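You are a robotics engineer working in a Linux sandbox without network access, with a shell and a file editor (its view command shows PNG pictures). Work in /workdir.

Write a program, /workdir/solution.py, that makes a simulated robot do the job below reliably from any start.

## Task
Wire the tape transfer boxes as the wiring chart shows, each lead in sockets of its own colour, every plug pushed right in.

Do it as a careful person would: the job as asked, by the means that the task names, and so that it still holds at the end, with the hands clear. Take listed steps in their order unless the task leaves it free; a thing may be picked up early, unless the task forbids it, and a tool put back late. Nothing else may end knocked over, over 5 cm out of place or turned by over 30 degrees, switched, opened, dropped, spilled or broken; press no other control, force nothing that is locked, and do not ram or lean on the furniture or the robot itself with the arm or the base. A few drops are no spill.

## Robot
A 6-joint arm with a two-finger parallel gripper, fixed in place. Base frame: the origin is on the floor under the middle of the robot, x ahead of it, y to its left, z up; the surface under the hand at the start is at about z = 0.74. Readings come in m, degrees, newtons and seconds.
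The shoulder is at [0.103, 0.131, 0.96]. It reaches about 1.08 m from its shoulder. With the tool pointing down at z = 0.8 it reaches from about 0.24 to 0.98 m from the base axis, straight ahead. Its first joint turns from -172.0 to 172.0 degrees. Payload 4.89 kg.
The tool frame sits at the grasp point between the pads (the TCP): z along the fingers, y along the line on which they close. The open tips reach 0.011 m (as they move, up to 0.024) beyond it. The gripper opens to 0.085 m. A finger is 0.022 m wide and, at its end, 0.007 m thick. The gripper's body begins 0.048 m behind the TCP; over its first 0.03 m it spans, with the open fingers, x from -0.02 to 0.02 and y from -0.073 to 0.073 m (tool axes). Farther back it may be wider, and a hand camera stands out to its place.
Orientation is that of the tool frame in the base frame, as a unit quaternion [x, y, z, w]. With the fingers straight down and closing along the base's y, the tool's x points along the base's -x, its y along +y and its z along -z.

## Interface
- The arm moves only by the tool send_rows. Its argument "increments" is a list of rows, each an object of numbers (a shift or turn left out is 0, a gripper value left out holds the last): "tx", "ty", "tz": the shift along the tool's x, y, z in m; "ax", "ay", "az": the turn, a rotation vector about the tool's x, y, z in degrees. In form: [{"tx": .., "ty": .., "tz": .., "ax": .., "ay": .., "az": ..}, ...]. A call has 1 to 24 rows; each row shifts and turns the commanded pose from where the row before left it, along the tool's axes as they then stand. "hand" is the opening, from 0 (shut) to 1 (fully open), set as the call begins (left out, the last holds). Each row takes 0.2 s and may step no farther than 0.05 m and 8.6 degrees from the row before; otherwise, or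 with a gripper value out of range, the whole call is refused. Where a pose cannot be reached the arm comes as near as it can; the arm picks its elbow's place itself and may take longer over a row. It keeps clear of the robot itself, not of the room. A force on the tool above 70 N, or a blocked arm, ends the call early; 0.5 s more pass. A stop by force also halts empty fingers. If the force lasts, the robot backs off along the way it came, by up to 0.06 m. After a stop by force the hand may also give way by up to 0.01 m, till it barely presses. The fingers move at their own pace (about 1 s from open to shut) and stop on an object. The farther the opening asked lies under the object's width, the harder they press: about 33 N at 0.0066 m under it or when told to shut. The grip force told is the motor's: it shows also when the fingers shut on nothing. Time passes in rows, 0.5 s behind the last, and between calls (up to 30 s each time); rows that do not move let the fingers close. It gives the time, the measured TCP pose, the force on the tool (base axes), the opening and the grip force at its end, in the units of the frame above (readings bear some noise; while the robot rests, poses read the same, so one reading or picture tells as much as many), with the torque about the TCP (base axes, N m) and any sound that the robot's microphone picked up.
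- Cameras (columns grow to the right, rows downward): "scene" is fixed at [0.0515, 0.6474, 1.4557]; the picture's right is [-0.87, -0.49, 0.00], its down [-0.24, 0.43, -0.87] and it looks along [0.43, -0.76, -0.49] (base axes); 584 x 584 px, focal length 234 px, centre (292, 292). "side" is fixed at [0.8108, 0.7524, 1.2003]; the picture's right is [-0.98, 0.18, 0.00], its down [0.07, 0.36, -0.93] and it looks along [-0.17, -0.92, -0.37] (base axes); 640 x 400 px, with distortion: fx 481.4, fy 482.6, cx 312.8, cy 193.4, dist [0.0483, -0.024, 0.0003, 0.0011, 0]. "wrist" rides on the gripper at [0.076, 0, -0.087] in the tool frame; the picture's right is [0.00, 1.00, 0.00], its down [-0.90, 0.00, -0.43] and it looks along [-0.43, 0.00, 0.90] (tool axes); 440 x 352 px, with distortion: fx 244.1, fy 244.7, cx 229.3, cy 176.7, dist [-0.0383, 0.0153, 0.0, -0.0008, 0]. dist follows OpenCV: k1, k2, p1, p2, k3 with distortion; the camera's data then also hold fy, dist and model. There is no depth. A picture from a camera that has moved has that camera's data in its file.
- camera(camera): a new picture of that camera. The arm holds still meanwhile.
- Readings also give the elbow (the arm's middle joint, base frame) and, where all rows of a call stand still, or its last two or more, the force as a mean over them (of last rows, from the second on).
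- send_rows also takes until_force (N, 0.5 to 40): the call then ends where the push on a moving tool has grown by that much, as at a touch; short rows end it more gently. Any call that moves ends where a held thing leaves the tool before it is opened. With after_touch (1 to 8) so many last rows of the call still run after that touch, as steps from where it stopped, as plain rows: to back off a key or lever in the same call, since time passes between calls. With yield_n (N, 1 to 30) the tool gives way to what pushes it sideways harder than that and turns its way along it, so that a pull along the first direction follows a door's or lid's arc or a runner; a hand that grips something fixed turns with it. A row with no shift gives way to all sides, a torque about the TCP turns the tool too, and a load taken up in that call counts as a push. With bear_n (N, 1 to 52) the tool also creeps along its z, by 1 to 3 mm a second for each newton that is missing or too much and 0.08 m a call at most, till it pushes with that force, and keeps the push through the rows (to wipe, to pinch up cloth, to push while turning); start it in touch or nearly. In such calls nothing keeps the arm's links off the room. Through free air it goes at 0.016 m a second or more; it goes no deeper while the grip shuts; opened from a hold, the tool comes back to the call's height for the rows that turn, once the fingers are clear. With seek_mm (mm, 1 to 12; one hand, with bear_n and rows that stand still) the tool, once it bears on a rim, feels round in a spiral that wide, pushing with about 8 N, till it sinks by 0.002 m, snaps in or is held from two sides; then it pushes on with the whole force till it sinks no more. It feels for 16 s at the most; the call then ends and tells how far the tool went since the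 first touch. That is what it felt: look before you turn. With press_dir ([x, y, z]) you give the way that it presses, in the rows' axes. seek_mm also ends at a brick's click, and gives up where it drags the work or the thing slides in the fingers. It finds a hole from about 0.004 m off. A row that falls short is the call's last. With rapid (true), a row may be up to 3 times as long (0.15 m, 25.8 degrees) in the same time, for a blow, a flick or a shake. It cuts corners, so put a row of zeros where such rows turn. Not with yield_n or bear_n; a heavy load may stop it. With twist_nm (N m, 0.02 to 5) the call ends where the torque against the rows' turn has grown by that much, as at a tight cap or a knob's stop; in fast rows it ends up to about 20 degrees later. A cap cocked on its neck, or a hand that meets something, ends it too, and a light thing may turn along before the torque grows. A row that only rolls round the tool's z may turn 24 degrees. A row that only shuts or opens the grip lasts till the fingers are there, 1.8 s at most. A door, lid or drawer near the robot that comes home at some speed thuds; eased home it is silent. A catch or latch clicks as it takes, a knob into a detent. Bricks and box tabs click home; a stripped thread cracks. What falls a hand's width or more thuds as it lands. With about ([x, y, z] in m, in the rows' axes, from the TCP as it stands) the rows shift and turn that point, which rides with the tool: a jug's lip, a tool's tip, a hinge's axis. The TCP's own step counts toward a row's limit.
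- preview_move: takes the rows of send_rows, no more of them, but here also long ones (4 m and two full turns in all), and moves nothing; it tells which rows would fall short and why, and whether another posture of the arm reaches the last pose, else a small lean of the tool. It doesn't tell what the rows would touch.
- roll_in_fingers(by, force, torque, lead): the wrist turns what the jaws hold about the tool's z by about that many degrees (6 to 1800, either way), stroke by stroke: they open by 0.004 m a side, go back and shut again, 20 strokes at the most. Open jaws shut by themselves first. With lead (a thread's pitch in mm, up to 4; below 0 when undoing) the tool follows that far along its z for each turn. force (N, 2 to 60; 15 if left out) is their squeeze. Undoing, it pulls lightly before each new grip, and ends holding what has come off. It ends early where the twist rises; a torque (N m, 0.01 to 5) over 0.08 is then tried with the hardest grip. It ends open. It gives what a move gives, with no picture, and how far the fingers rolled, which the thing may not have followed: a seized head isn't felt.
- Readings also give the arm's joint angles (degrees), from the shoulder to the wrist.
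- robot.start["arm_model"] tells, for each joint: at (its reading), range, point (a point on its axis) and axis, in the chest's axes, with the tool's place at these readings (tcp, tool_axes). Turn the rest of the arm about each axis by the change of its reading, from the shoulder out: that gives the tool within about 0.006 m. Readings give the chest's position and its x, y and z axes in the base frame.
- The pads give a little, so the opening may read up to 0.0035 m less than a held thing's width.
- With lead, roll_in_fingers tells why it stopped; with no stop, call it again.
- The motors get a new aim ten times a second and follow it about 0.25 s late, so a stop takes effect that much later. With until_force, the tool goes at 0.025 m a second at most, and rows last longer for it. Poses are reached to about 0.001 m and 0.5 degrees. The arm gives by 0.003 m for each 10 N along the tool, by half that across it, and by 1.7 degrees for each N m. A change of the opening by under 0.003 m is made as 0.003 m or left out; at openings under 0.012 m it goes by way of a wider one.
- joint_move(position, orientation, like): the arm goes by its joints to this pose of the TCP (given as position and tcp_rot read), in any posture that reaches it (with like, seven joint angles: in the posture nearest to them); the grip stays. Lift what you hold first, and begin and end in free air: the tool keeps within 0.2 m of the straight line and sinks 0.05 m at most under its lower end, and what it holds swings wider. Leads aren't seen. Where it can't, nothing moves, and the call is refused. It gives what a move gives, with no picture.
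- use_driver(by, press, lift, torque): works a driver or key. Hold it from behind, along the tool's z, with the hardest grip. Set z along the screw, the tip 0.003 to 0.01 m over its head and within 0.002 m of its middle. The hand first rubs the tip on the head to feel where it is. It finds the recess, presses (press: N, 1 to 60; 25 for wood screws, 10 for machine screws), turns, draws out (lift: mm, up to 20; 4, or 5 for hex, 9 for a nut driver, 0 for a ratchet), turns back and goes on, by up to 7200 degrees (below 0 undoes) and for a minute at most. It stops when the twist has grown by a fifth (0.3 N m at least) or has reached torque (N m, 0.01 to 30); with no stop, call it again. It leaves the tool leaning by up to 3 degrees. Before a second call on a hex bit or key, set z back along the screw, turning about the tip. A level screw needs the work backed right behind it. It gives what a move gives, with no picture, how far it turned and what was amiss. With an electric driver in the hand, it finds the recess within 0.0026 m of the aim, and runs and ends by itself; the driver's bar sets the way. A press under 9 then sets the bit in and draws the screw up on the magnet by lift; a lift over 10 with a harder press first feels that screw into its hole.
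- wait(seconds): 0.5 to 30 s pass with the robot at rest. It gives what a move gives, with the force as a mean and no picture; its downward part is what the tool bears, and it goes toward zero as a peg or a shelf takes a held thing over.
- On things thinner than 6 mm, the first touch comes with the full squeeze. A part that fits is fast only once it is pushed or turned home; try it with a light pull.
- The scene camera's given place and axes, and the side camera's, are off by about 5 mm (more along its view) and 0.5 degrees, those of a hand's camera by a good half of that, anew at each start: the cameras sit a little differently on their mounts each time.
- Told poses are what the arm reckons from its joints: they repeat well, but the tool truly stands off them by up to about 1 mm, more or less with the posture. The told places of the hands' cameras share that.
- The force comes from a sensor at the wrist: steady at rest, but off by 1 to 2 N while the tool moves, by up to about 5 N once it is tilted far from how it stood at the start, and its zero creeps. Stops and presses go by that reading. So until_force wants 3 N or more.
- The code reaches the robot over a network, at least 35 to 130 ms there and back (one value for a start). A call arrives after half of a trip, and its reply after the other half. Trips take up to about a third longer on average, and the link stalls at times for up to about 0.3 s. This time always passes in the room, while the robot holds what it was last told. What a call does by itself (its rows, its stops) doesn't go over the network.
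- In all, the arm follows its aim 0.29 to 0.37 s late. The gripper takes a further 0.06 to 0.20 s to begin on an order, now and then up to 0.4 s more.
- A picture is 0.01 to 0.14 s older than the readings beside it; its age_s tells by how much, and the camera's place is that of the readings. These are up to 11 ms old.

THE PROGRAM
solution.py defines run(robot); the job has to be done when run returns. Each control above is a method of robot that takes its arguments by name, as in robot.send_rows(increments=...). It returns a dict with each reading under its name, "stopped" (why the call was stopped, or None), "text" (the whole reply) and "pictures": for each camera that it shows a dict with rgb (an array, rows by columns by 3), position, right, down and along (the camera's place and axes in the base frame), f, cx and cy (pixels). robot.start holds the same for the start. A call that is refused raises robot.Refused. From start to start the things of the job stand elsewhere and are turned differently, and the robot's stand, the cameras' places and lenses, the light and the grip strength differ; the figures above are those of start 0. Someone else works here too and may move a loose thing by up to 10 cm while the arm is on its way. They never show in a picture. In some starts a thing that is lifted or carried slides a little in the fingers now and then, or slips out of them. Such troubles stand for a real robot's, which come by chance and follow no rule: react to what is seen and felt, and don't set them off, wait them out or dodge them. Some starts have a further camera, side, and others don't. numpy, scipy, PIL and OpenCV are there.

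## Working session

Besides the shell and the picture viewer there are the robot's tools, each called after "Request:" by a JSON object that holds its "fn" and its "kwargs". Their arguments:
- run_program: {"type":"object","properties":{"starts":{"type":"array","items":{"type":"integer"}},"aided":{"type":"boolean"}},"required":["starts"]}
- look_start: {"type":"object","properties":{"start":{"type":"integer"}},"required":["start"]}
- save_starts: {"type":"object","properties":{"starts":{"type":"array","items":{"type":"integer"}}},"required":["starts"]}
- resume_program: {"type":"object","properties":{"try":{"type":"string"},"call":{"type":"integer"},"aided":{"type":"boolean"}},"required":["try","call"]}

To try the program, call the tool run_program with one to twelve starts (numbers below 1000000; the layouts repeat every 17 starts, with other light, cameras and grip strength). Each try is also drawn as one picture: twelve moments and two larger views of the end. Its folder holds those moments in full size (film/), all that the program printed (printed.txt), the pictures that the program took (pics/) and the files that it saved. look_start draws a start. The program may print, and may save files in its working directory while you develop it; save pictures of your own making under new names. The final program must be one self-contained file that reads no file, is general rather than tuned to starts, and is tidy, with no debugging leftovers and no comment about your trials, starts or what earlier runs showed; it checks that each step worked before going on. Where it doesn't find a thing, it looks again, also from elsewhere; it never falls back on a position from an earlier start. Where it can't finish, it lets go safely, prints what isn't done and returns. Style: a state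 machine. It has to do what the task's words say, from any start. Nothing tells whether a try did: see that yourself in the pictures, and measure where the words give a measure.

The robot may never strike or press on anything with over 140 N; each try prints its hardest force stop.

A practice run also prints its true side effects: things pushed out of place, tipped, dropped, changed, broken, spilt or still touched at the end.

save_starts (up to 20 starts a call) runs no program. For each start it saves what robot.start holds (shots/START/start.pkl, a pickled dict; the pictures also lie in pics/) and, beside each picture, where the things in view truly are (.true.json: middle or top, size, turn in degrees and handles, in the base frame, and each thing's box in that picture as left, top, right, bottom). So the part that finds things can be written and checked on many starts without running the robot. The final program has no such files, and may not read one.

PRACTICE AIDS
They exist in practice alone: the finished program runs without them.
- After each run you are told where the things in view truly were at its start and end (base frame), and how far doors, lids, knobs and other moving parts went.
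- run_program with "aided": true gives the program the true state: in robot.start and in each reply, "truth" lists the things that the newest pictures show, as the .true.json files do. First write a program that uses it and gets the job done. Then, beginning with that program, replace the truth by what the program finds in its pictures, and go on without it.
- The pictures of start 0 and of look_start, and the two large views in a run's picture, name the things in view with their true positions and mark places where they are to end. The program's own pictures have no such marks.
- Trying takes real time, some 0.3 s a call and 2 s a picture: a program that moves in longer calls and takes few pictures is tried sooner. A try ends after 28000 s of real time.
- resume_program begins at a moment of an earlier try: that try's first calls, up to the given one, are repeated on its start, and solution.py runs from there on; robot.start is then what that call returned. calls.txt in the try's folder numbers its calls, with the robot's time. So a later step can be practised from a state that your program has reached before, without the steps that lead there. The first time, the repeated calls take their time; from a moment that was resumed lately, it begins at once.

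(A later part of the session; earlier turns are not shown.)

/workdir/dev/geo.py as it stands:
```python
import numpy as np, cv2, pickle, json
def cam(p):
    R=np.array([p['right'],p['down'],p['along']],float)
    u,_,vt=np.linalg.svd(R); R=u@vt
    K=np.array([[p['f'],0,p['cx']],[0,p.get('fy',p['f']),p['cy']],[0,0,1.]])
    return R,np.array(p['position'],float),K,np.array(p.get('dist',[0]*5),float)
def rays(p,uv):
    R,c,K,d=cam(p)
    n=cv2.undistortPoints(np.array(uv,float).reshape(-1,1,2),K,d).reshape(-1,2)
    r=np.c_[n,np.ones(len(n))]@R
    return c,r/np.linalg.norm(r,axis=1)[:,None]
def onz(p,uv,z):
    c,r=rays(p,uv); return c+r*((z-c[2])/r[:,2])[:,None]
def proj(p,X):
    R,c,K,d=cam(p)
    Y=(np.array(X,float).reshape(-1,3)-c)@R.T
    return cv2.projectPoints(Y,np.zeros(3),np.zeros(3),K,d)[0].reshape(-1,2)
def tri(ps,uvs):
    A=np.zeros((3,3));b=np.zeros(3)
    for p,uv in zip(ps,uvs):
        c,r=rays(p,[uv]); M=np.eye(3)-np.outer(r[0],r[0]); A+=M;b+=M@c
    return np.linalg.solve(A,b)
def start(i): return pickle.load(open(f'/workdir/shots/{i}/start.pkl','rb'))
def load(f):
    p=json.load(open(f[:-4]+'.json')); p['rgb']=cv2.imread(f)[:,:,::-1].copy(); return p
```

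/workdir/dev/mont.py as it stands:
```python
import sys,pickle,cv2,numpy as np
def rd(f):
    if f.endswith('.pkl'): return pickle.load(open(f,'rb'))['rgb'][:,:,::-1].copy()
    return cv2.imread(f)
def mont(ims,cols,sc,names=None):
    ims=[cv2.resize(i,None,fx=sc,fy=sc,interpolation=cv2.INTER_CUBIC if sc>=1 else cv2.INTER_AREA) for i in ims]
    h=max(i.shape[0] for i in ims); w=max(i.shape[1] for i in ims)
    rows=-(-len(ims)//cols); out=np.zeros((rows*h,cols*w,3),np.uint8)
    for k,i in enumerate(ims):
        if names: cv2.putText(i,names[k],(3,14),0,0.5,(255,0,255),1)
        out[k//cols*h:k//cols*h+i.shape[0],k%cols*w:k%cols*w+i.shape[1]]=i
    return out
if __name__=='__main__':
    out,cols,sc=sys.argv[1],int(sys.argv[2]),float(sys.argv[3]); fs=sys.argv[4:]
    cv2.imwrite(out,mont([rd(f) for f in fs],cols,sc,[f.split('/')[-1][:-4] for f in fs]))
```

View /workdir/v/m.png

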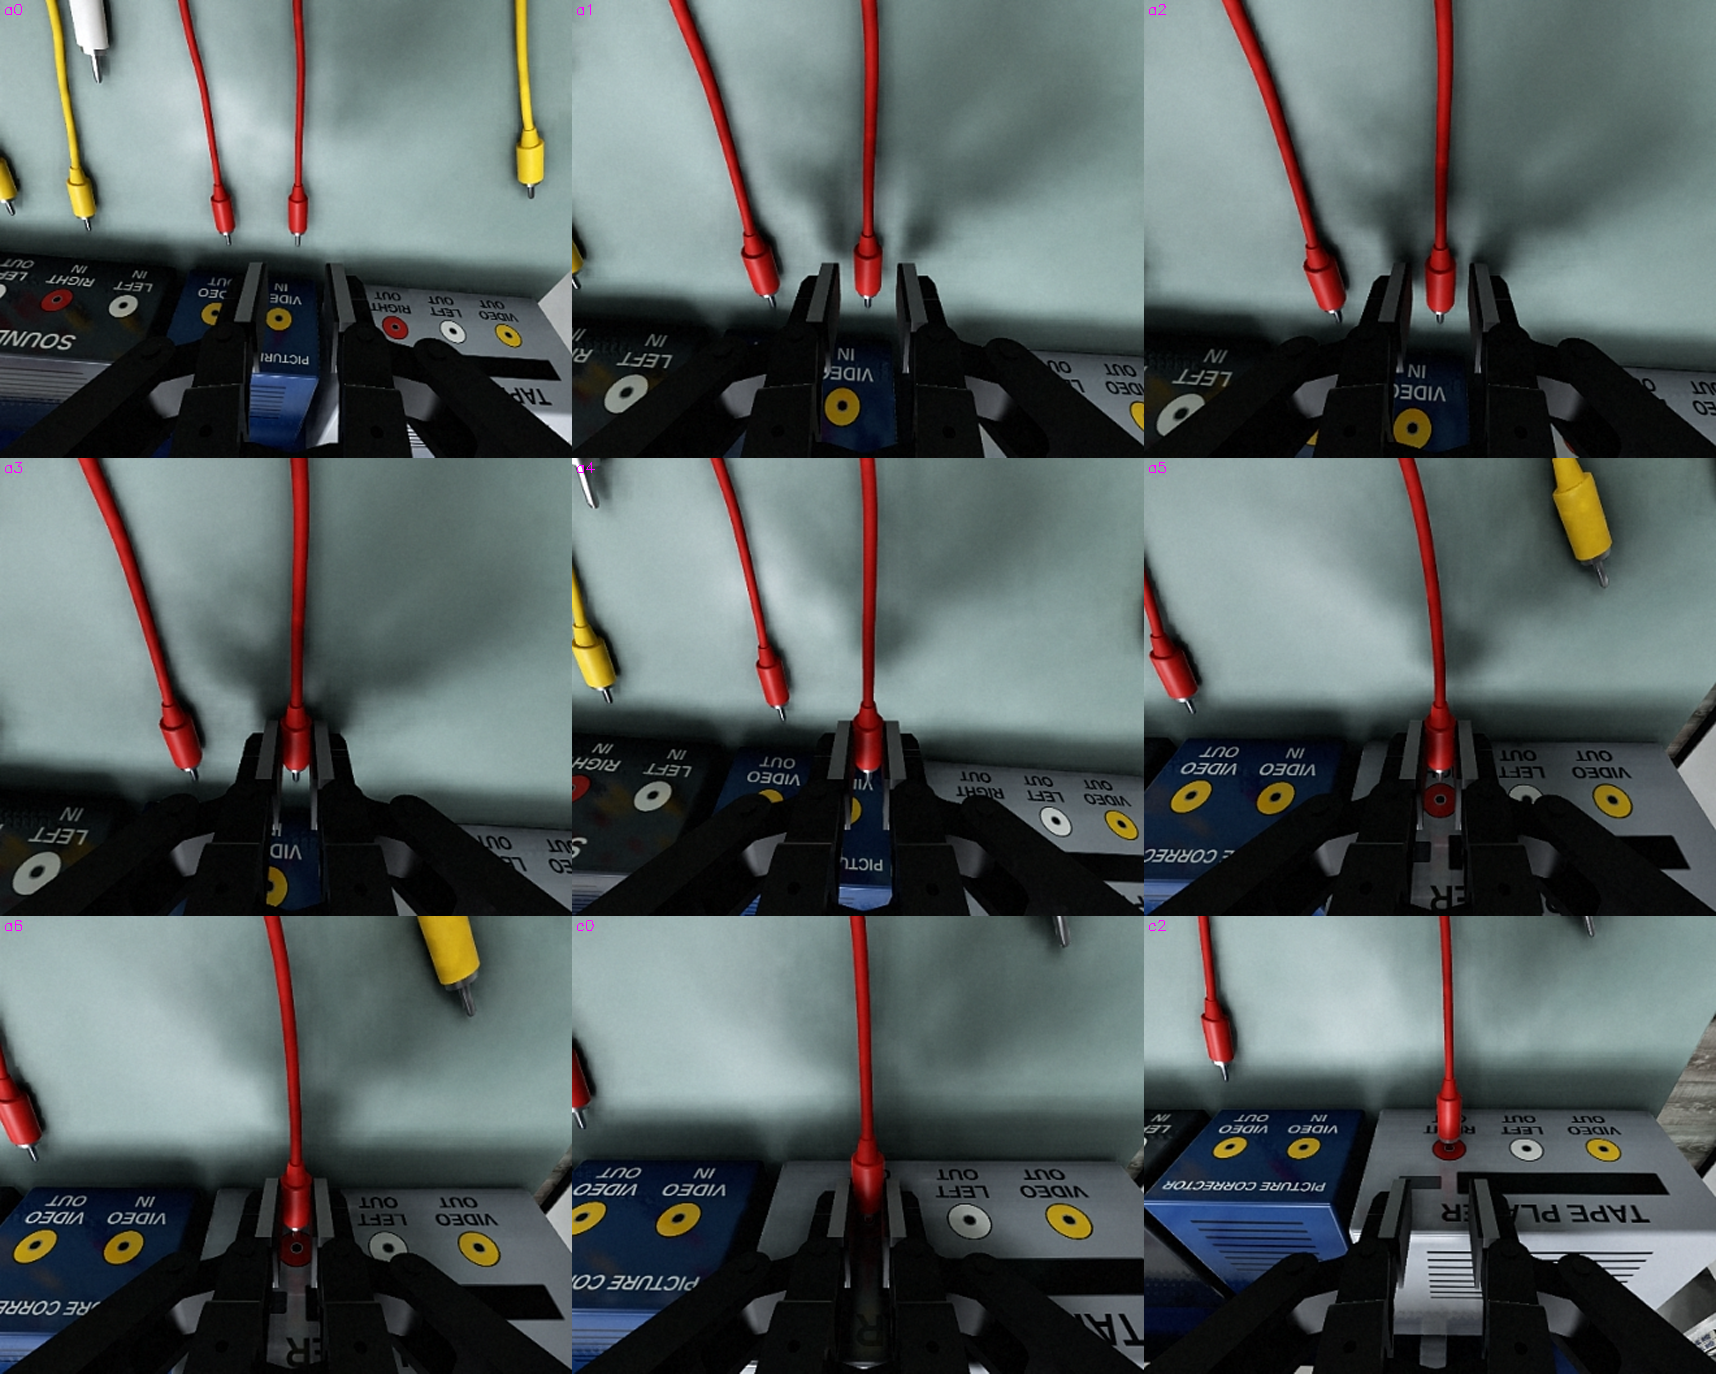

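View /workdir/v/m2.png

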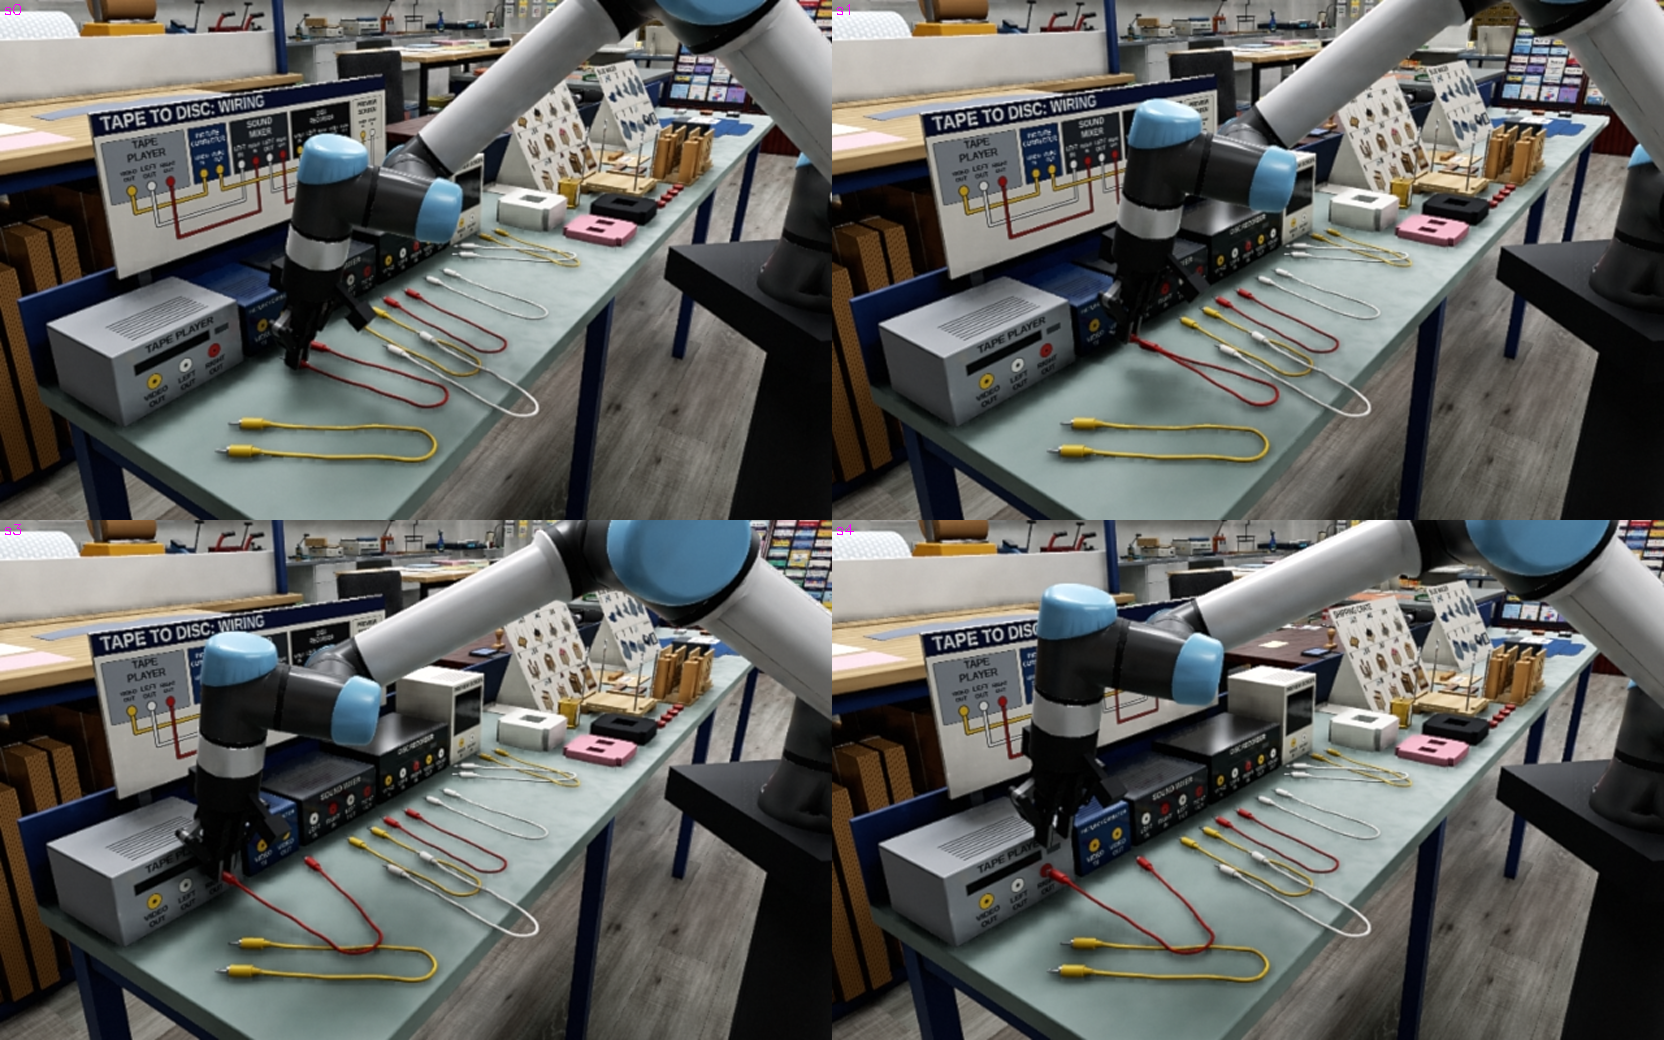

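```bash
cd /workdir; cat > dev/mot.py <<'EOF'
import numpy as np, pickle, os, time
from scipy.spatial.transform import Rotation as Rot
up=np.array([0,0,1.])
def dirv(yaw): return np.array([np.cos(np.radians(yaw)),np.sin(np.radians(yaw)),0])
def toolR(yaw,tilt=0.,roll=0.):
    f=dirv(yaw); l=np.cross(up,f)
    t=np.radians(tilt)
    z=-up*np.cos(t)+f*np.sin(t); x=np.cross(l,z)
    R=np.c_[x,l,z]
    return Rot.from_rotvec(f*np.radians(roll)).as_matrix()@R
class Arm:
    def __init__(s,robot):
        s.r=robot; s.last=robot.start; s.cp=s.p; s.cR=s.R
    @property
    def p(s): return np.array(s.last['position'])
    @property
    def R(s): return Rot.from_quat(s.last['tcp_rot']).as_matrix()
    @property
    def F(s): return np.array(s.last.get('mean force',s.last['contact_force']))
    def rows(s,p,R,step=0.04,ang=7.):
        p0,R0=s.cp,s.cR
        rv=Rot.from_matrix(R0.T@R).as_rotvec()
        n=max(1,int(np.ceil(max(np.linalg.norm(p-p0)/step,np.degrees(np.linalg.norm(rv))/ang))))
        out=[]
        for i in range(n):
            Ri=R0@Rot.from_rotvec(rv*i/n).as_matrix()
            t=Ri.T@(p-p0)/n; a=np.degrees(rv)/n
            out.append(dict(tx=t[0],ty=t[1],tz=t[2],ax=a[0],ay=a[1],az=a[2]))
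        return [{k:float(v) for k,v in r.items()} for r in out]
    def go(s,p,R=None,step=0.04,ang=7.,still=0,quiet=False,**kw):
        p=np.array(p,float); R=s.cR if R is None else R
        rows=s.rows(p,R,step,ang)+[{}]*still
        t0=time.time(); p0=s.cp
        for i in range(0,len(rows),24):
            s.last=s.r.send_rows(increments=rows[i:i+24],**kw)
            if s.last['stopped']: break
        L=s.last
        s.cp,s.cR=p,R
        if L['stopped']:
            d=p-p0; s.cp=p0+d*((s.p-p0)@d)/max(d@d,1e-12)
        if not quiet: print('go err',np.round((s.p-s.cp)*1000,1),np.round(np.degrees(Rot.from_matrix(R.T@s.R).as_rotvec()),2),'F',L['contact_force'],'T',L['wrist_torque'],'op',L['opening'],L['finger_force'],'t',L['time'],'real %.1f'%(time.time()-t0),s.extra())
        return L
    def extra(s):
        return [x for x in s.last['text'].split('\n') if not x.startswith(('time','position','tcp_rot','contact_f','wrist_t','opening','finger_f','joint','elbow','chest','mean f'))]
    def hand(s,h,n=1):
        s.last=s.r.send_rows(increments=[{}]*n,hand=h); L=s.last
        print('hand',h,L['opening'],L['finger_force'],L['contact_force'],L['time'],s.extra())
        return L
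    def pic(s,name,camera='wrist'):
        L=s.r.camera(camera=camera)
        p=dict(L['pictures'][camera]); p['tcp']=s.p; p['R']=s.R; p['opening']=s.last['opening']; p['truth']=L.get('truth')
        s.truth=L.get('truth')
        pickle.dump(p,open(f'{name}.pkl','wb'))
        return p
f=dirv(-44.7); l=np.cross(up,f); o=np.array([0.658,-0.272,0.74]); B=np.array([f,l,up])
def W(x,y,z): return o+f*x+l*y+up*z
def near(a,X):
    ts=[t for t in a.truth if 'plug' in t['name']]
    t=min(ts,key=lambda t:np.linalg.norm(np.array(t['centre'])-X)); return np.round(B@(t['centre']-o)*1000,1),t['centre'],t['yaw'],t['tilt'],t['foot_top_z']
EOF
cat dev/mot.py > solution.py; cat >> solution.py <<'EOF'
def run(robot):
    a=Arm(robot)
    a.cp=a.p
    s=W(0.0108,0.3823,0.040); yaw=-45.1; n=dirv(yaw)
    a.go(s-n*0.06+up*0.08,toolR(yaw,0))
    a.go(s-n*0.05+up*0.05+l*0.02,toolR(yaw,-20)); a.pic('a0'); print(near(a,s))
    a.go(s-n*0.09+up*0.08,toolR(yaw,10))
    R=toolR(yaw,10); off=np.array([0,0,0.017])
    a.go(s-n*0.062-R@off+up*0.03,R,hand=0.25)
    a.go(s-n*0.062-R@off-up*0.003,R); a.pic('a1'); print(near(a,s))
    a.hand(0.008/0.085,5); a.pic('a2'); print(near(a,s))
    for i in range(22):
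        a.go(s-n*(0.054-0.001*i)-R@off-up*0.003,R,still=2,quiet=True); print(i,'depth %.1f'%(1000*n@(a.p+R@off-s)),'F',np.round(B@a.F,1),a.last['opening'],a.extra())
        if i%2==1: a.pic(f'b{i:02d}'); print(near(a,s))
        if np.linalg.norm(a.last['contact_force'])>50: break
    a.go(a.cp-n*0.012,R); a.hand(0.25,4)
    a.go(s-n*0.06+up*0.08,toolR(yaw,0))
    a.go(s-n*0.05+up*0.05+l*0.02,toolR(yaw,-20)); a.pic('c0'); print(near(a,s))
EOF
```

```text
(no output)
```

Request:
{"fn": "resume_program", "kwargs": {"try": "003_start0", "call": 52, "aided": true}}

```text
start 0: the program ran to its end; ended at 90 s after 47 calls; force stops 0; side effects: none; picture: runs/004_start0/film.png
truly, at the start (base frame, m): yellow lead middle [0.767, 0.162, 0.742]; yellow plug middle [0.895, 0.16, 0.746], turned -102.0 degrees; yellow plug middle [0.885, 0.113, 0.746], turned -102.0 degrees; white lead middle [0.597, 0.066, 0.743]; white plug middle [0.692, -0.023, 0.746], turned -141.0 degrees; white plug middle [0.641, -0.053, 0.746], turned -150.0 degrees; red lead middle [0.72, 0.042, 0.742]; red plug middle [0.833, -0.017, 0.746], turned -128.0 degrees; red plug middle [0.804, -0.054, 0.746], turned -128.0 degrees; yellow lead middle [0.645, -0.03, 0.742]; yellow plug middle [0.739, -0.117, 0.746], turned -142.0 degrees; yellow plug middle [0.701, -0.145, 0.746], turned -143.0 degrees; white lead middle [0.494, -0.166, 0.742]; white plug middle [0.589, -0.252, 0.746], turned -143.0 degrees; white plug middle [0.55, -0.281, 0.746], turned -143.0 degrees; red lead middle [0.588, -0.086, 0.742]
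truly, at the end (base frame, m): yellow lead middle [0.767, 0.162, 0.742]; yellow plug middle [0.895, 0.16, 0.746], turned -102.0 degrees; yellow plug middle [0.885, 0.113, 0.746], turned -102.0 degrees; white lead middle [0.597, 0.066, 0.743]; white plug middle [0.692, -0.023, 0.746], turned -141.0 degrees; white plug middle [0.641, -0.053, 0.746], turned -150.0 degrees; red lead middle [0.795, 0.071, 0.75]; red plug middle [0.922, 0.006, 0.779], turned -135.0 degrees; red plug middle [0.809, -0.064, 0.746], turned -152.0 degrees; yellow lead middle [0.645, -0.03, 0.742]; yellow plug middle [0.739, -0.117, 0.746], turned -142.0 degrees; yellow plug middle [0.701, -0.145, 0.746], turned -143.0 degrees; white lead middle [0.494, -0.166, 0.742]; white plug middle [0.589, -0.252, 0.746], turned -143.0 degrees; white plug middle [0.55, -0.281, 0.746], turned -143.0 degrees; red lead middle [0.588, -0.086, 0.742]
411764705882353 0.008 0.1 [-0.4, -0.4, -0.3] 54.5 []
(array([ -8.6, 382.6,  38. ]), [0.921, 0.006, 0.778], -135.0, 94, [0.77, 0.787])
0 depth -53.9 F [-0.3 -0.5 -0.3] 0.008 []
1 depth -52.8 F [-0.5 -0.7 -0.3] 0.008 []
(array([ -9.3, 383.3,  38. ]), [0.921, 0.007, 0.778], -135.0, 94, [0.77, 0.787])
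2 depth -51.9 F [-0.3 -0.8 -0.5] 0.008 []
3 depth -50.6 F [-0.4 -0.8 -0.5] 0.008 []
(array([ -9.3, 383.3,  39. ]), [0.921, 0.007, 0.779], -135.0, 94, [0.771, 0.787])
4 depth -49.8 F [-0.4 -0.6 -0.5] 0.008 []
5 depth -48.9 F [-0.4 -0.5 -0.7] 0.008 []
(array([ -9.3, 383.3,  39. ]), [0.921, 0.007, 0.779], -135.0, 94, [0.771, 0.787])
6 depth -47.8 F [-0.6 -0.1 -0.5] 0.008 []
7 depth -46.6 F [-1.2 -0.9 -0.5] 0.008 []
(array([ -9.3, 383.3,  39. ]), [0.921, 0.007, 0.779], -136.0, 94, [0.771, 0.787])
8 depth -46.5 F [-3.2 -0.4 -0.4] 0.008 []
9 depth -46.4 F [-5.3 -0.2 -0.5] 0.0085 []
(array([ -9.3, 383.3,  38. ]), [0.921, 0.007, 0.778], -135.0, 94, [0.77, 0.787])
10 depth -46.4 F [-7.9 -0.9 -0.7] 0.0085 []
11 depth -46.3 F [-10.6  -1.1  -0.9] 0.0085 []
(array([ -9.3, 383.3,  38. ]), [0.921, 0.007, 0.778], -136.0, 95, [0.769, 0.787])
12 depth -46.2 F [-13.3  -1.2  -0.6] 0.0085 []
13 depth -46.2 F [-15.9  -1.2  -0.5] 0.0085 []
(array([ -9.3, 383.3,  38. ]), [0.921, 0.007, 0.778], -136.0, 95, [0.769, 0.787])
14 depth -46.2 F [-16.2  -1.2  -0.4] 0.0085 []
15 depth -45.9 F [-22.3  -3.7   0.2] 0.0085 []
(array([ -9.3, 383.3,  38. ]), [0.921, 0.007, 0.778], -136.0, 95, [0.769, 0.787])
16 depth -45.9 F [-22.8  -3.9   0.3] 0.0085 []
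17 depth -45.9 F [-25.3  -3.9   0.6] 0.0085 []
(array([ -9.3, 383.3,  38. ]), [0.921, 0.007, 0.778], -136.0, 95, [0.769, 0.787])
18 depth -45.6 F [-27.4  -3.6   1. ] 0.0085 []
19 depth -45.4 F [-29.6  -3.2   1.4] 0.0087 []
(array([ -8.6, 384. ,  38. ]), [0.922, 0.007, 0.778], -136.0, 95, [0.769, 0.787])
20 depth -45.4 F [-33.6  -5.7   3.8] 0.0087 []
21 depth -45.4 F [-36.1  -5.8   4.6] 0.0087 []
(array([ -8.6, 384. ,  38. ]), [0.922, 0.007, 0.778], -136.0, 95, [0.769, 0.787])
go err [-0.3  1.1 -1.3] [-0.07  0.48  0.37] F [-3.8, 3.4, -0.9] T [0.12, 0.0, 0.02] op 0.0085 1.4 t 84.7 real 1.4 []
hand 0.25 0.0212 0.0 [-0.4, 0.2, -0.4] 87.0 []
go err [ 0.6 -0.4 -0.8] [-0.15 -0.06  0.29] F [-0.3, -0.3, -0.5] T [0.03, -0.06, -0.01] op 0.0212 0.0 t 88.1 real 0.6 []
go err [ 0.5 -0.7 -0.9] [-0.46 -0.    0.19] F [-0.6, 0.3, 0.2] T [-0.05, -0.1, 0.02] op 0.0212 0.1 t 89.6 real 1.0 []
(array([ -7.9, 383.3,  39. ]), [0.922, 0.006, 0.779], -135.0, 94, [0.77, 0.787])
```

```bash
cd /workdir; R=runs/004_start0; head -20 $R/printed.txt | cut -c1-200; python3 - <<'EOF'
import sys; sys.path.insert(0,'dev')
from mont import *
R='runs/004_start0/'
ims=[rd(R+n+'.pkl') for n in 'a0 c0'.split()]
ims=[i[200:352,90:290] for i in ims]+[rd(R+n+'.pkl')[170:322,130:330] for n in 'a2 b21'.split()]
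cv2.imwrite('v/m.png',mont(ims,2,4))
EOF
```

```text
go err [-0.1  0.1 -0.2] [-0.36  0.03  0.44] F [-0.4, -0.2, 0.0] T [0.05, -0.07, 0.0] op 0.0239 0.1 t 47.4 real 0.7 []
go err [ 0.3 -0.7 -0.4] [-0.28  0.07  0.01] F [-0.3, 0.5, -0.1] T [-0.06, -0.08, 0.02] op 0.0239 0.1 t 48.7 real 0.7 []
(array([ -8.6, 382.6,  38. ]), [0.921, 0.006, 0.778], -135.0, 94, [0.77, 0.787])
go err [ 0.2  0.2 -0.2] [-0.23  0.05  0.53] F [-0.4, -0.4, 0.1] T [0.04, -0.05, 0.02] op 0.0239 0.2 t 50.5 real 0.9 []
go err [ 0.7 -0.2 -0.6] [-0.23  0.05  0.53] F [-0.8, -0.1, 0.0] T [-0.01, -0.12, 0.03] op 0.0212 0.2 t 51.6 real 0.8 []
go err [ 0.3 -0.1 -0.6] [-0.23  0.05  0.53] F [-0.4, -0.3, -0.2] T [0.02, -0.06, 0.03] op 0.0212 0.0 t 52.5 real 0.5 []
(array([ -8.6, 382.6,  38. ]), [0.921, 0.006, 0.778], -135.0, 94, [0.77, 0.787])
hand 0.09411764705882353 0.008 0.1 [-0.4, -0.4, -0.3] 54.5 []
(array([ -8.6, 382.6,  38. ]), [0.921, 0.006, 0.778], -135.0, 94, [0.77, 0.787])
0 depth -53.9 F [-0.3 -0.5 -0.3] 0.008 []
1 depth -52.8 F [-0.5 -0.7 -0.3] 0.008 []
(array([ -9.3, 383.3,  38. ]), [0.921, 0.007, 0.778], -135.0, 94, [0.77, 0.787])
2 depth -51.9 F [-0.3 -0.8 -0.5] 0.008 []
3 depth -50.6 F [-0.4 -0.8 -0.5] 0.008 []
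(array([ -9.3, 383.3,  39. ]), [0.921, 0.007, 0.779], -135.0, 94, [0.771, 0.787])
4 depth -49.8 F [-0.4 -0.6 -0.5] 0.008 []
5 depth -48.9 F [-0.4 -0.5 -0.7] 0.008 []
(array([ -9.3, 383.3,  39. ]), [0.921, 0.007, 0.779], -135.0, 94, [0.771, 0.787])
6 depth -47.8 F [-0.6 -0.1 -0.5] 0.008 []
7 depth -46.6 F [-1.2 -0.9 -0.5] 0.008 []
```

View /workdir/v/m.png

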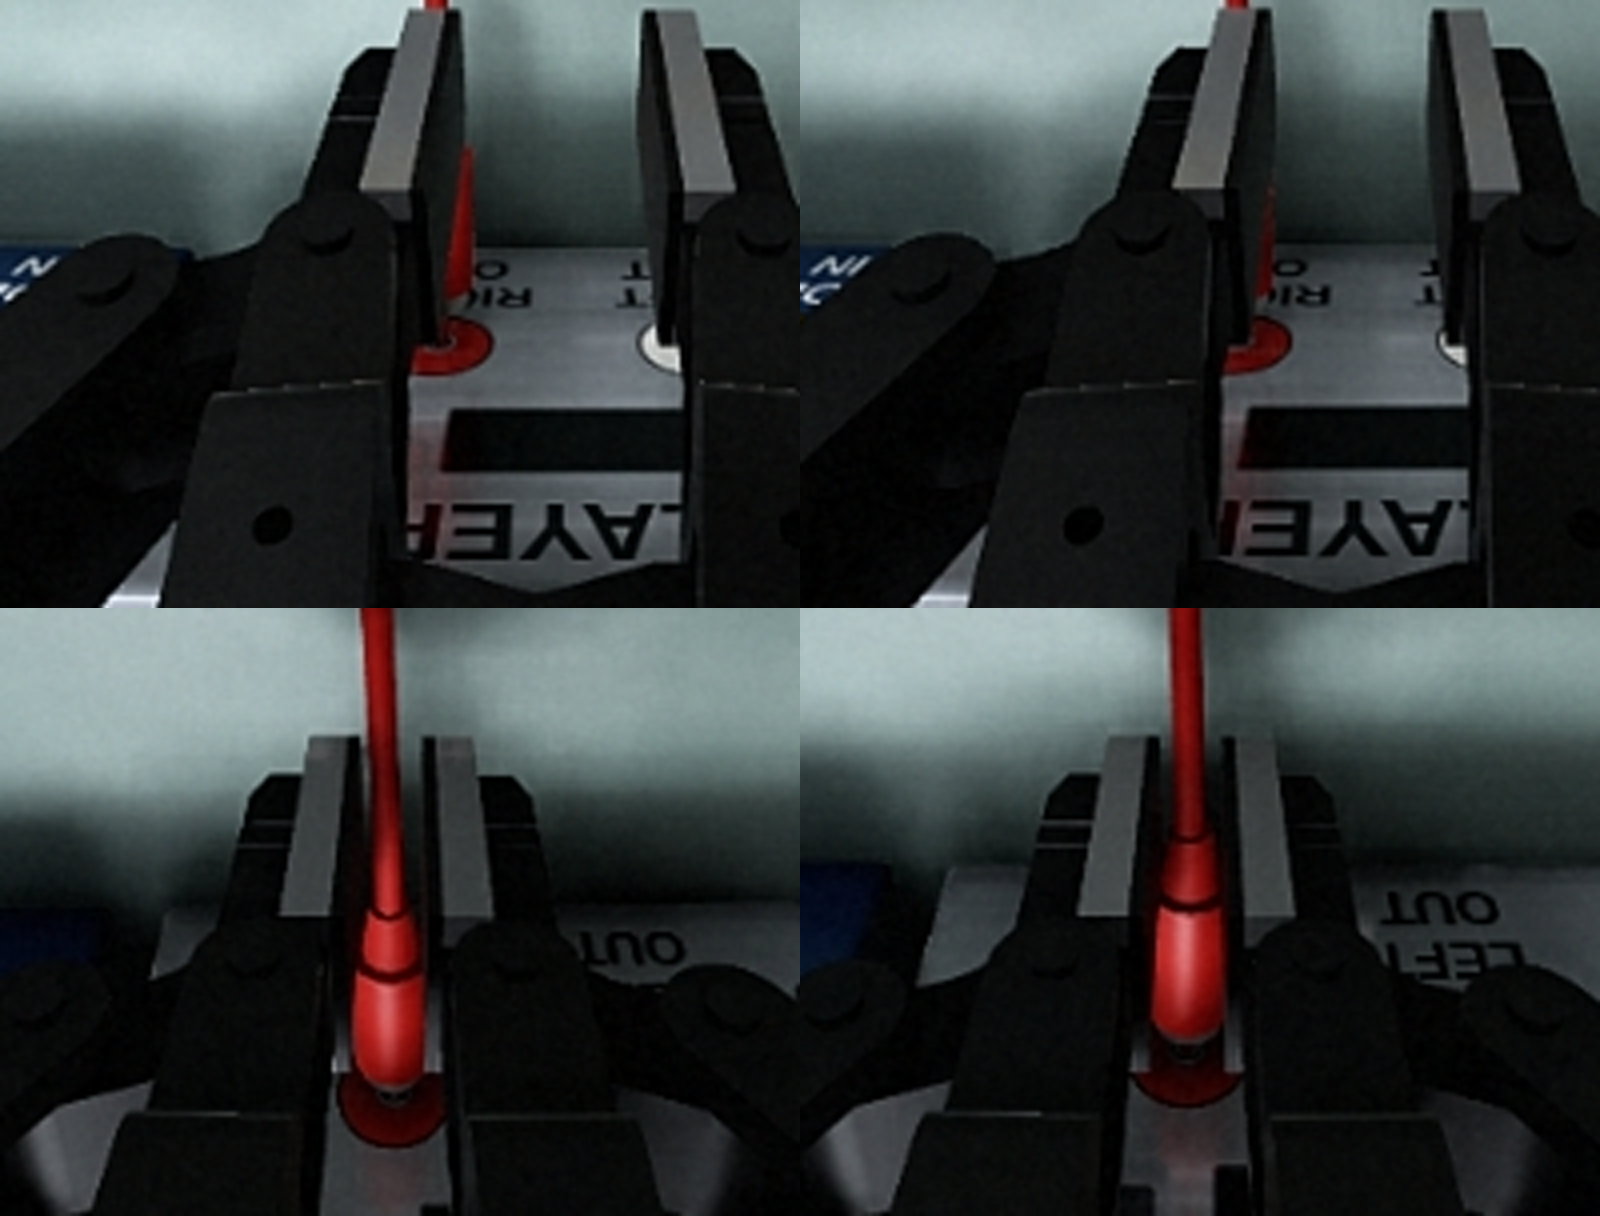

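```bash
cd /workdir; head -24 runs/003_start0/calls.txt | tr '\n' ';'; cat dev/mot.py > solution.py; cat >> solution.py <<'EOF'
def run(robot):
    a=Arm(robot)
    s=W(0.0108,0.3823,0.040); yaw=-45.1; n=dirv(yaw)
    a.pic('a0'); t=near(a,s); print(t, a.p, a.R.T@(t[1]-a.p))
    R=toolR(yaw,15)
    off=a.R.T@(t[1]-a.p); off[1]=0
    a.go(s-n*0.031-R@off,R); a.pic('a1'); print(near(a,s))
    for i in range(24):
        a.go(s-n*(0.029-0.001*i)-R@off,R,still=2,quiet=True); print(i,'at',np.round(1000*B@(a.p+a.R@off-s),1),'F',np.round(B@a.F,1),a.last['opening'],a.extra())
        if i%2==1: a.pic(f'b{i:02d}'); print(near(a,s))
        if np.linalg.norm(a.last['contact_force'])>30: break
    a.hand(0.25,4)
    a.go(s-n*0.06+up*0.08,toolR(yaw,0))
    a.go(s-n*0.05+up*0.05+l*0.0,toolR(yaw,-20)); a.pic('c0'); print(near(a,s))
EOF
```

```text
1 2.7 s send_rows;2 2.8 s camera;3 3.9 s send_rows;4 3.9 s camera;5 6.2 s send_rows;6 7.1 s send_rows;7 7.1 s camera;8 9.2 s send_rows;9 9.3 s camera;10 9.3 s camera;11 10.4 s send_rows;12 10.5 s camera;13 10.5 s camera;14 11.8 s send_rows;15 11.9 s camera;16 12.0 s camera;17 12.9 s send_rows;18 12.9 s camera;19 14.2 s send_rows;20 15.5 s send_rows;21 16.8 s send_rows;22 18.1 s send_rows;23 18.2 s camera;24 19.5 s send_rows;
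```

Request:
{"fn": "resume_program", "kwargs": {"try": "003_start0", "call": 14, "aided": true}}

```text
start 0: the program ran to its end; ended at 50 s after 43 calls; force stops 0; side effects: none; picture: runs/005_start0/film.png
truly, at the start (base frame, m): yellow lead middle [0.767, 0.162, 0.742]; yellow plug middle [0.895, 0.16, 0.746], turned -102.0 degrees; yellow plug middle [0.885, 0.113, 0.746], turned -102.0 degrees; white lead middle [0.597, 0.066, 0.743]; white plug middle [0.692, -0.023, 0.746], turned -141.0 degrees; white plug middle [0.641, -0.053, 0.746], turned -150.0 degrees; red lead middle [0.72, 0.042, 0.742]; red plug middle [0.833, -0.017, 0.746], turned -128.0 degrees; red plug middle [0.804, -0.054, 0.746], turned -128.0 degrees; yellow lead middle [0.645, -0.03, 0.742]; yellow plug middle [0.739, -0.117, 0.746], turned -142.0 degrees; yellow plug middle [0.701, -0.145, 0.746], turned -143.0 degrees; white lead middle [0.494, -0.166, 0.742]; white plug middle [0.589, -0.252, 0.746], turned -143.0 degrees; white plug middle [0.55, -0.281, 0.746], turned -143.0 degrees; red lead middle [0.588, -0.086, 0.742]
truly, at the end (base frame, m): yellow lead middle [0.767, 0.162, 0.742]; yellow plug middle [0.895, 0.16, 0.746], turned -102.0 degrees; yellow plug middle [0.885, 0.113, 0.746], turned -102.0 degrees; white lead middle [0.597, 0.066, 0.743]; white plug middle [0.692, -0.023, 0.746], turned -141.0 degrees; white plug middle [0.641, -0.053, 0.746], turned -150.0 degrees; red lead middle [0.801, 0.07, 0.752]; red plug middle [0.926, 0.002, 0.78], turned -135.0 degrees; red plug middle [0.809, -0.065, 0.746], turned -154.0 degrees; yellow lead middle [0.645, -0.03, 0.742]; yellow plug middle [0.739, -0.117, 0.746], turned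 -142.0 degrees; yellow plug middle [0.701, -0.145, 0.746], turned -143.0 degrees; white lead middle [0.494, -0.166, 0.742]; white plug middle [0.589, -0.252, 0.746], turned -143.0 degrees; white plug middle [0.55, -0.281, 0.746], turned -143.0 degrees; red lead middle [0.588, -0.086, 0.742]
6.5   0.1   0.2] F [-0.4 -0.6 -0.4] 0.0124 []
3 at [-25.6   0.4  -0. ] F [-0.2 -0.4 -0.3] 0.0124 []
(array([-15. , 383.3,  40. ]), [0.917, 0.011, 0.78], -135.0, 91, [0.773, 0.786])
4 at [-24.7   0.3  -0. ] F [-0.1 -0.3 -0.4] 0.0124 []
5 at [-24.1   0.4  -0. ] F [-1.5  0.3 -0.4] 0.0124 []
(array([-13.5, 383.3,  40. ]), [0.918, 0.01, 0.78], -135.0, 90, [0.773, 0.786])
6 at [-23.5   0.4   0.1] F [-2.9  0.4 -0.4] 0.0124 []
7 at [-22.9   0.3   0.2] F [-4.5  0.5 -0.2] 0.0124 []
(array([-12.1, 383.3,  40. ]), [0.919, 0.009, 0.78], -135.0, 90, [0.773, 0.786])
8 at [-22.2   0.2   0.1] F [-5.9 -0.5  0.5] 0.0124 []
9 at [-20.3   0.5   0.1] F [-5.3 -1.2  1.4] 0.0124 []
(array([ -9.3, 383.3,  40. ]), [0.921, 0.007, 0.78], -135.0, 91, [0.773, 0.786])
10 at [-20.    0.4   0.2] F [-5.   0.3  0.2] 0.0124 []
11 at [-19.    0.3  -0.1] F [-6.4 -0.5  1.7] 0.0124 []
(array([ -7.9, 383.3,  40. ]), [0.922, 0.006, 0.78], -135.0, 91, [0.773, 0.786])
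12 at [-18.5   0.4  -0.1] F [-9.1 -1.9  2. ] 0.0124 []
13 at [-18.2   0.5  -0.1] F [-10.2  -2.4   2. ] 0.0124 []
(array([ -7.9, 383.3,  40. ]), [0.922, 0.006, 0.78], -135.0, 90, [0.773, 0.786])
14 at [-17.9   0.4  -0.2] F [-12.2  -2.4   2.3] 0.0124 []
15 at [-17.4   0.6  -0.3] F [-14.4  -2.1   2.6] 0.0124 []
(array([ -6.5, 383.3,  40. ]), [0.923, 0.005, 0.78], -135.0, 91, [0.773, 0.786])
16 at [-17.2   0.5  -0.4] F [-15.1  -2.2   2.6] 0.0124 []
17 at [-16.8   0.5  -0.6] F [-16.8  -2.    2.9] 0.0124 []
(array([ -6.5, 383.3,  39. ]), [0.923, 0.005, 0.779], -135.0, 91, [0.772, 0.786])
18 at [-16.6   0.5  -0.4] F [-19.4  -3.6   2.5] 0.0124 []
19 at [-16.3   0.5  -0.3] F [-20.7  -4.2   2.7] 0.0124 []
(array([ -5.1, 383.3,  39. ]), [0.924, 0.004, 0.779], -135.0, 91, [0.773, 0.786])
20 at [-15.2   0.4  -0.3] F [-21.   -3.8   4.4] 0.0124 []
21 at [-12.9   0.4  -0.2] F [-18.1  -3.1   3. ] 0.0124 ['heard: snap']
(array([ -2.2, 383.3,  39. ]), [0.926, 0.002, 0.779], -135.0, 92, [0.772, 0.786])
22 at [-12.    0.3  -0.2] F [-19.6  -4.4   4.4] 0.0124 []
23 at [-11.9   0.4  -0.2] F [-21.7  -5.    4.6] 0.0124 []
(array([ -2.2, 383.3,  39. ]), [0.926, 0.002, 0.779], -135.0, 92, [0.772, 0.786])
hand 0.25 0.0207 0.0 [-0.6, -0.7, 0.1] 47.5 []
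go err [ 0.8 -1.1 -1.1] [ 0.12 -0.3   0.08] F [-0.6, 0.1, -0.2] T [0.0, -0.1, -0.01] op 0.0207 0.0 t 48.8 real 0.9 []
go err [ 1.3 -0.3 -0.7] [ 0.08 -0.21  0.18] F [-0.7, 0.2, 0.0] T [-0.03, -0.08, -0.02] op 0.0207 0.1 t 50.1 real 0.9 []
(array([ -2.2, 383.3,  40. ]), [0.926, 0.002, 0.78], -135.0, 91, [0.773, 0.786])
```

```bash
cd /workdir; cut -c1-200 runs/005*/printed.txt
```

```text
(array([-31.2, 382.7,  39. ]), [0.905, 0.022, 0.779], -135.0, 91, [0.772, 0.785]) [0.8987 0.0281 0.7993] [-3.15873439e-03  8.89328490e-05  2.18861712e-02]
go err [ 0.  -0.2 -0.7] [ 0.09 -0.09  0.1 ] F [-0.6, -0.6, -0.1] T [0.07, -0.06, 0.04] op 0.0124 32.7 t 12.8 real 2.4 []
(array([-19.9, 382.7,  39. ]), [0.913, 0.014, 0.779], -135.0, 91, [0.773, 0.786])
0 at [-28.5   0.4  -0.6] F [-0.4 -0.8 -0.3] 0.0124 []
1 at [-27.6   0.3  -0.8] F [-0.4 -0.8 -0.4] 0.0124 []
(array([-17.1, 382.6,  39. ]), [0.915, 0.012, 0.779], -135.0, 91, [0.772, 0.786])
2 at [-26.5   0.1   0.2] F [-0.4 -0.6 -0.4] 0.0124 []
3 at [-25.6   0.4  -0. ] F [-0.2 -0.4 -0.3] 0.0124 []
(array([-15. , 383.3,  40. ]), [0.917, 0.011, 0.78], -135.0, 91, [0.773, 0.786])
4 at [-24.7   0.3  -0. ] F [-0.1 -0.3 -0.4] 0.0124 []
5 at [-24.1   0.4  -0. ] F [-1.5  0.3 -0.4] 0.0124 []
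(array([-13.5, 383.3,  40. ]), [0.918, 0.01, 0.78], -135.0, 90, [0.773, 0.786])
6 at [-23.5   0.4   0.1] F [-2.9  0.4 -0.4] 0.0124 []
7 at [-22.9   0.3   0.2] F [-4.5  0.5 -0.2] 0.0124 []
(array([-12.1, 383.3,  40. ]), [0.919, 0.009, 0.78], -135.0, 90, [0.773, 0.786])
8 at [-22.2   0.2   0.1] F [-5.9 -0.5  0.5] 0.0124 []
9 at [-20.3   0.5   0.1] F [-5.3 -1.2  1.4] 0.0124 []
(array([ -9.3, 383.3,  40. ]), [0.921, 0.007, 0.78], -135.0, 91, [0.773, 0.786])
10 at [-20.    0.4   0.2] F [-5.   0.3  0.2] 0.0124 []
11 at [-19.    0.3  -0.1] F [-6.4 -0.5  1.7] 0.0124 []
(array([ -7.9, 383.3,  40. ]), [0.922, 0.006, 0.78], -135.0, 91, [0.773, 0.786])
12 at [-18.5   0.4  -0.1] F [-9.1 -1.9  2. ] 0.0124 []
13 at [-18.2   0.5  -0.1] F [-10.2  -2.4   2. ] 0.0124 []
(array([ -7.9, 383.3,  40. ]), [0.922, 0.006, 0.78], -135.0, 90, [0.773, 0.786])
14 at [-17.9   0.4  -0.2] F [-12.2  -2.4   2.3] 0.0124 []
15 at [-17.4   0.6  -0.3] F [-14.4  -2.1   2.6] 0.0124 []
(array([ -6.5, 383.3,  40. ]), [0.923, 0.005, 0.78], -135.0, 91, [0.773, 0.786])
16 at [-17.2   0.5  -0.4] F [-15.1  -2.2   2.6] 0.0124 []
17 at [-16.8   0.5  -0.6] F [-16.8  -2.    2.9] 0.0124 []
(array([ -6.5, 383.3,  39. ]), [0.923, 0.005, 0.779], -135.0, 91, [0.772, 0.786])
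18 at [-16.6   0.5  -0.4] F [-19.4  -3.6   2.5] 0.0124 []
19 at [-16.3   0.5  -0.3] F [-20.7  -4.2   2.7] 0.0124 []
(array([ -5.1, 383.3,  39. ]), [0.924, 0.004, 0.779], -135.0, 91, [0.773, 0.786])
20 at [-15.2   0.4  -0.3] F [-21.   -3.8   4.4] 0.0124 []
21 at [-12.9   0.4  -0.2] F [-18.1  -3.1   3. ] 0.0124 ['heard: snap']
(array([ -2.2, 383.3,  39. ]), [0.926, 0.002, 0.779], -135.0, 92, [0.772, 0.786])
22 at [-12.    0.3  -0.2] F [-19.6  -4.4   4.4] 0.0124 []
23 at [-11.9   0.4  -0.2] F [-21.7  -5.    4.6] 0.0124 []
(array([ -2.2, 383.3,  39. ]), [0.926, 0.002, 0.779], -135.0, 92, [0.772, 0.786])
hand 0.25 0.0207 0.0 [-0.6, -0.7, 0.1] 47.5 []
go err [ 0.8 -1.1 -1.1] [ 0.12 -0.3   0.08] F [-0.6, 0.1, -0.2] T [0.0, -0.1, -0.01] op 0.0207 0.0 t 48.8 real 0.9 []
go err [ 1.3 -0.3 -0.7] [ 0.08 -0.21  0.18] F [-0.7, 0.2, 0.0] T [-0.03, -0.08, -0.02] op 0.0207 0.1 t 50.1 real 0.9 []
(array([ -2.2, 383.3,  40. ]), [0.926, 0.002, 0.78], -135.0, 91, [0.773, 0.786])
```

```bash
cd /workdir/dev; python3 -c "import torch" ; python3 -c "import skimage"; python3 -c "import numba"; python3 -c "import matplotlib; print('mpl')"; cat > loc.py <<'EOF'
from geo import *
import glob
SY=np.array([470,426,382,298,254,192,148,104,60,0,-44,-88,-132,-176,-254,-298])/1000
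SC='YWRYYWRWRYWRYWYW'
def chan(rgb):
    f=rgb.astype(np.float32); r,g,b=f[...,0],f[...,1],f[...,2]
    return {'Y':np.minimum(r,g)-b,'R':r-np.maximum(g,b)-np.maximum(g-b,0),'W':f.min(2)-(f.max(2)-f.min(2))*0.5}
def blobs(p):
    out=[]
    for c,m in chan(p['rgb']).items():
        d=cv2.GaussianBlur(m,(0,0),2.2)-cv2.GaussianBlur(m,(0,0),5)
        s=cv2.GaussianBlur(m,(0,0),3)
        xx=cv2.Sobel(s,-1,2,0);yy=cv2.Sobel(s,-1,0,2);xy=cv2.Sobel(s,-1,1,1)
        tr=xx+yy; det=xx*yy-xy*xy
        pk=(d==cv2.dilate(d,np.ones((9,9))))&(d>(12 if c=='W' else 4))&(det>0.13*tr*tr)
        v,u=np.nonzero(pk)
        out+=[(c,a,b) for a,b in zip(u,v)]
    return out
def match(P,C):
    best=[]
    SCa=np.array(list(SC))
    same=SCa[:,None]==C[None]
    for i in range(len(P)):
        if C[i]=='W': continue
        for j in range(len(P)):
            d=np.linalg.norm(P[i]-P[j])
            if i==j or d<0.06 or d>0.35: continue
            e=(P[i]-P[j])/d
            off=(P-P[i])@np.array([e[1],-e[0]]); al=(P-P[i])@e
            near=np.abs(off)<0.008
            if near.sum()<4: continue
            for k in np.nonzero(SCa==C[i])[0]:
                D=np.hypot(al[near][None]-(SY-SY[k])[:,None],off[near][None]); D[~same[:,near]]=1
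                sc=np.maximum(0,1-(D.min(1)/0.01)**2).sum()
                best.append((sc,P[i]-e*SY[k],np.degrees(np.arctan2(-e[0],e[1]))))
    best.sort(key=lambda b:-b[0]); return best
if __name__=='__main__':
  ims=[];out={}
  for i in range(17):
    s=start(i); p=s['pictures']['wrist']; b=blobs(p)
    P=onz(p,[x[1:] for x in b],0.78)[:,:2]; C=np.array([x[0] for x in b])
    m=match(P,C); 
    alt=[x for x in m if np.linalg.norm(x[1]-m[0][1])>0.03 or abs(x[2]-m[0][2])>10]
    zs={t['centre'][2] for t in json.load(open(f'../shots/{i}/pics/000_wrist.true.json'))['things'] if 'plug' in t['name']}
    e=np.array([-np.sin(np.radians(m[0][2])),np.cos(np.radians(m[0][2]))])
    print(i,len(b),np.round(m[0][0],1),np.round(m[0][1],3),round(m[0][2],1),'alt',round(alt[0][0],1),zs,'s0',np.round(m[0][1]+e*SY[0],3),'s15',np.round(m[0][1]+e*SY[15],3))
    out[i]=(m[0][1],m[0][2])
  pickle.dump(out,open('poses0.pkl','wb'))
EOF
python3 loc.py
```

```text
0 145 13.0 [ 0.659 -0.273] -45.4 alt 6.6 {0.746} s0 [0.994 0.056] s15 [ 0.447 -0.483]
1 117 9.9 [ 0.732 -0.282] -44.9 alt 5.6 {0.746} s0 [1.064 0.051] s15 [ 0.522 -0.493]
2 128 12.7 [ 0.631 -0.384] -44.9 alt 6.5 {0.746} s0 [ 0.962 -0.051] s15 [ 0.421 -0.595]
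3 118 7.2 [ 0.695 -0.243] -45.2 alt 4.4 {0.746} s0 [1.028 0.088] s15 [ 0.484 -0.453]
4 102 7.3 [ 0.593 -0.353] -44.3 alt 5.5 {0.746} s0 [ 0.922 -0.016] s15 [ 0.385 -0.566]
5 128 6.0 [ 0.769 -0.31 ] -45.0 alt 4.7 {0.746, 0.747} s0 [1.101 0.022] s15 [ 0.558 -0.521]
6 126 9.9 [ 0.698 -0.242] -45.0 alt 4.4 {0.746, 0.747} s0 [1.031 0.091] s15 [ 0.488 -0.452]
7 156 13.3 [ 0.696 -0.172] -45.1 alt 6.4 {0.746} s0 [1.029 0.16 ] s15 [ 0.485 -0.382]
8 183 12.5 [ 0.737 -0.279] -45.1 alt 6.3 {0.746} s0 [1.069 0.053] s15 [ 0.526 -0.489]
9 134 11.9 [ 0.733 -0.204] -45.4 alt 5.7 {0.746} s0 [1.068 0.127] s15 [ 0.521 -0.413]
10 140 13.3 [ 0.625 -0.388] -45.0 alt 6.7 {0.746, 0.747} s0 [ 0.958 -0.055] s15 [ 0.415 -0.599]
11 151 13.5 [ 0.764 -0.381] -45.0 alt 6.7 {0.746} s0 [ 1.096 -0.048] s15 [ 0.553 -0.591]
12 109 9.0 [ 0.818 -0.031] -0.6 alt 6.1 {0.746, 0.747} s0 [0.823 0.439] s15 [ 0.815 -0.329]
13 145 14.6 [ 0.699 -0.459] -45.1 alt 6.4 {0.746} s0 [ 1.032 -0.127] s15 [ 0.488 -0.67 ]
14 132 9.1 [ 0.696 -0.451] -45.0 alt 4.9 {0.746} s0 [ 1.028 -0.118] s15 [ 0.485 -0.661]
15 151 6.9 [ 0.661 -0.347] -45.3 alt 4.7 {0.746} s0 [ 0.995 -0.016] s15 [ 0.449 -0.557]
16 180 13.4 [ 0.661 -0.346] -45.1 alt 7.7 {0.746} s0 [ 0.994 -0.014] s15 [ 0.45  -0.556]Traceback (most recent call last):
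  File "<string>", line 1, in <module>
    import torch
ModuleNotFoundError: No module named 'torch'
Traceback (most recent call last):
  File "<string>", line 1, in <module>
    import skimage
ModuleNotFoundError: No module named 'skimage'
Traceback (most recent call last):
  File "<string>", line 1, in <module>
    import numba
ModuleNotFoundError: No module named 'numba'
Traceback (most recent call last):
  File "<string>", line 1, in <module>
    import matplotlib; print('mpl')
    ^^^^^^^^^^^^^^^^^
ModuleNotFoundError: No module named 'matplotlib'
```

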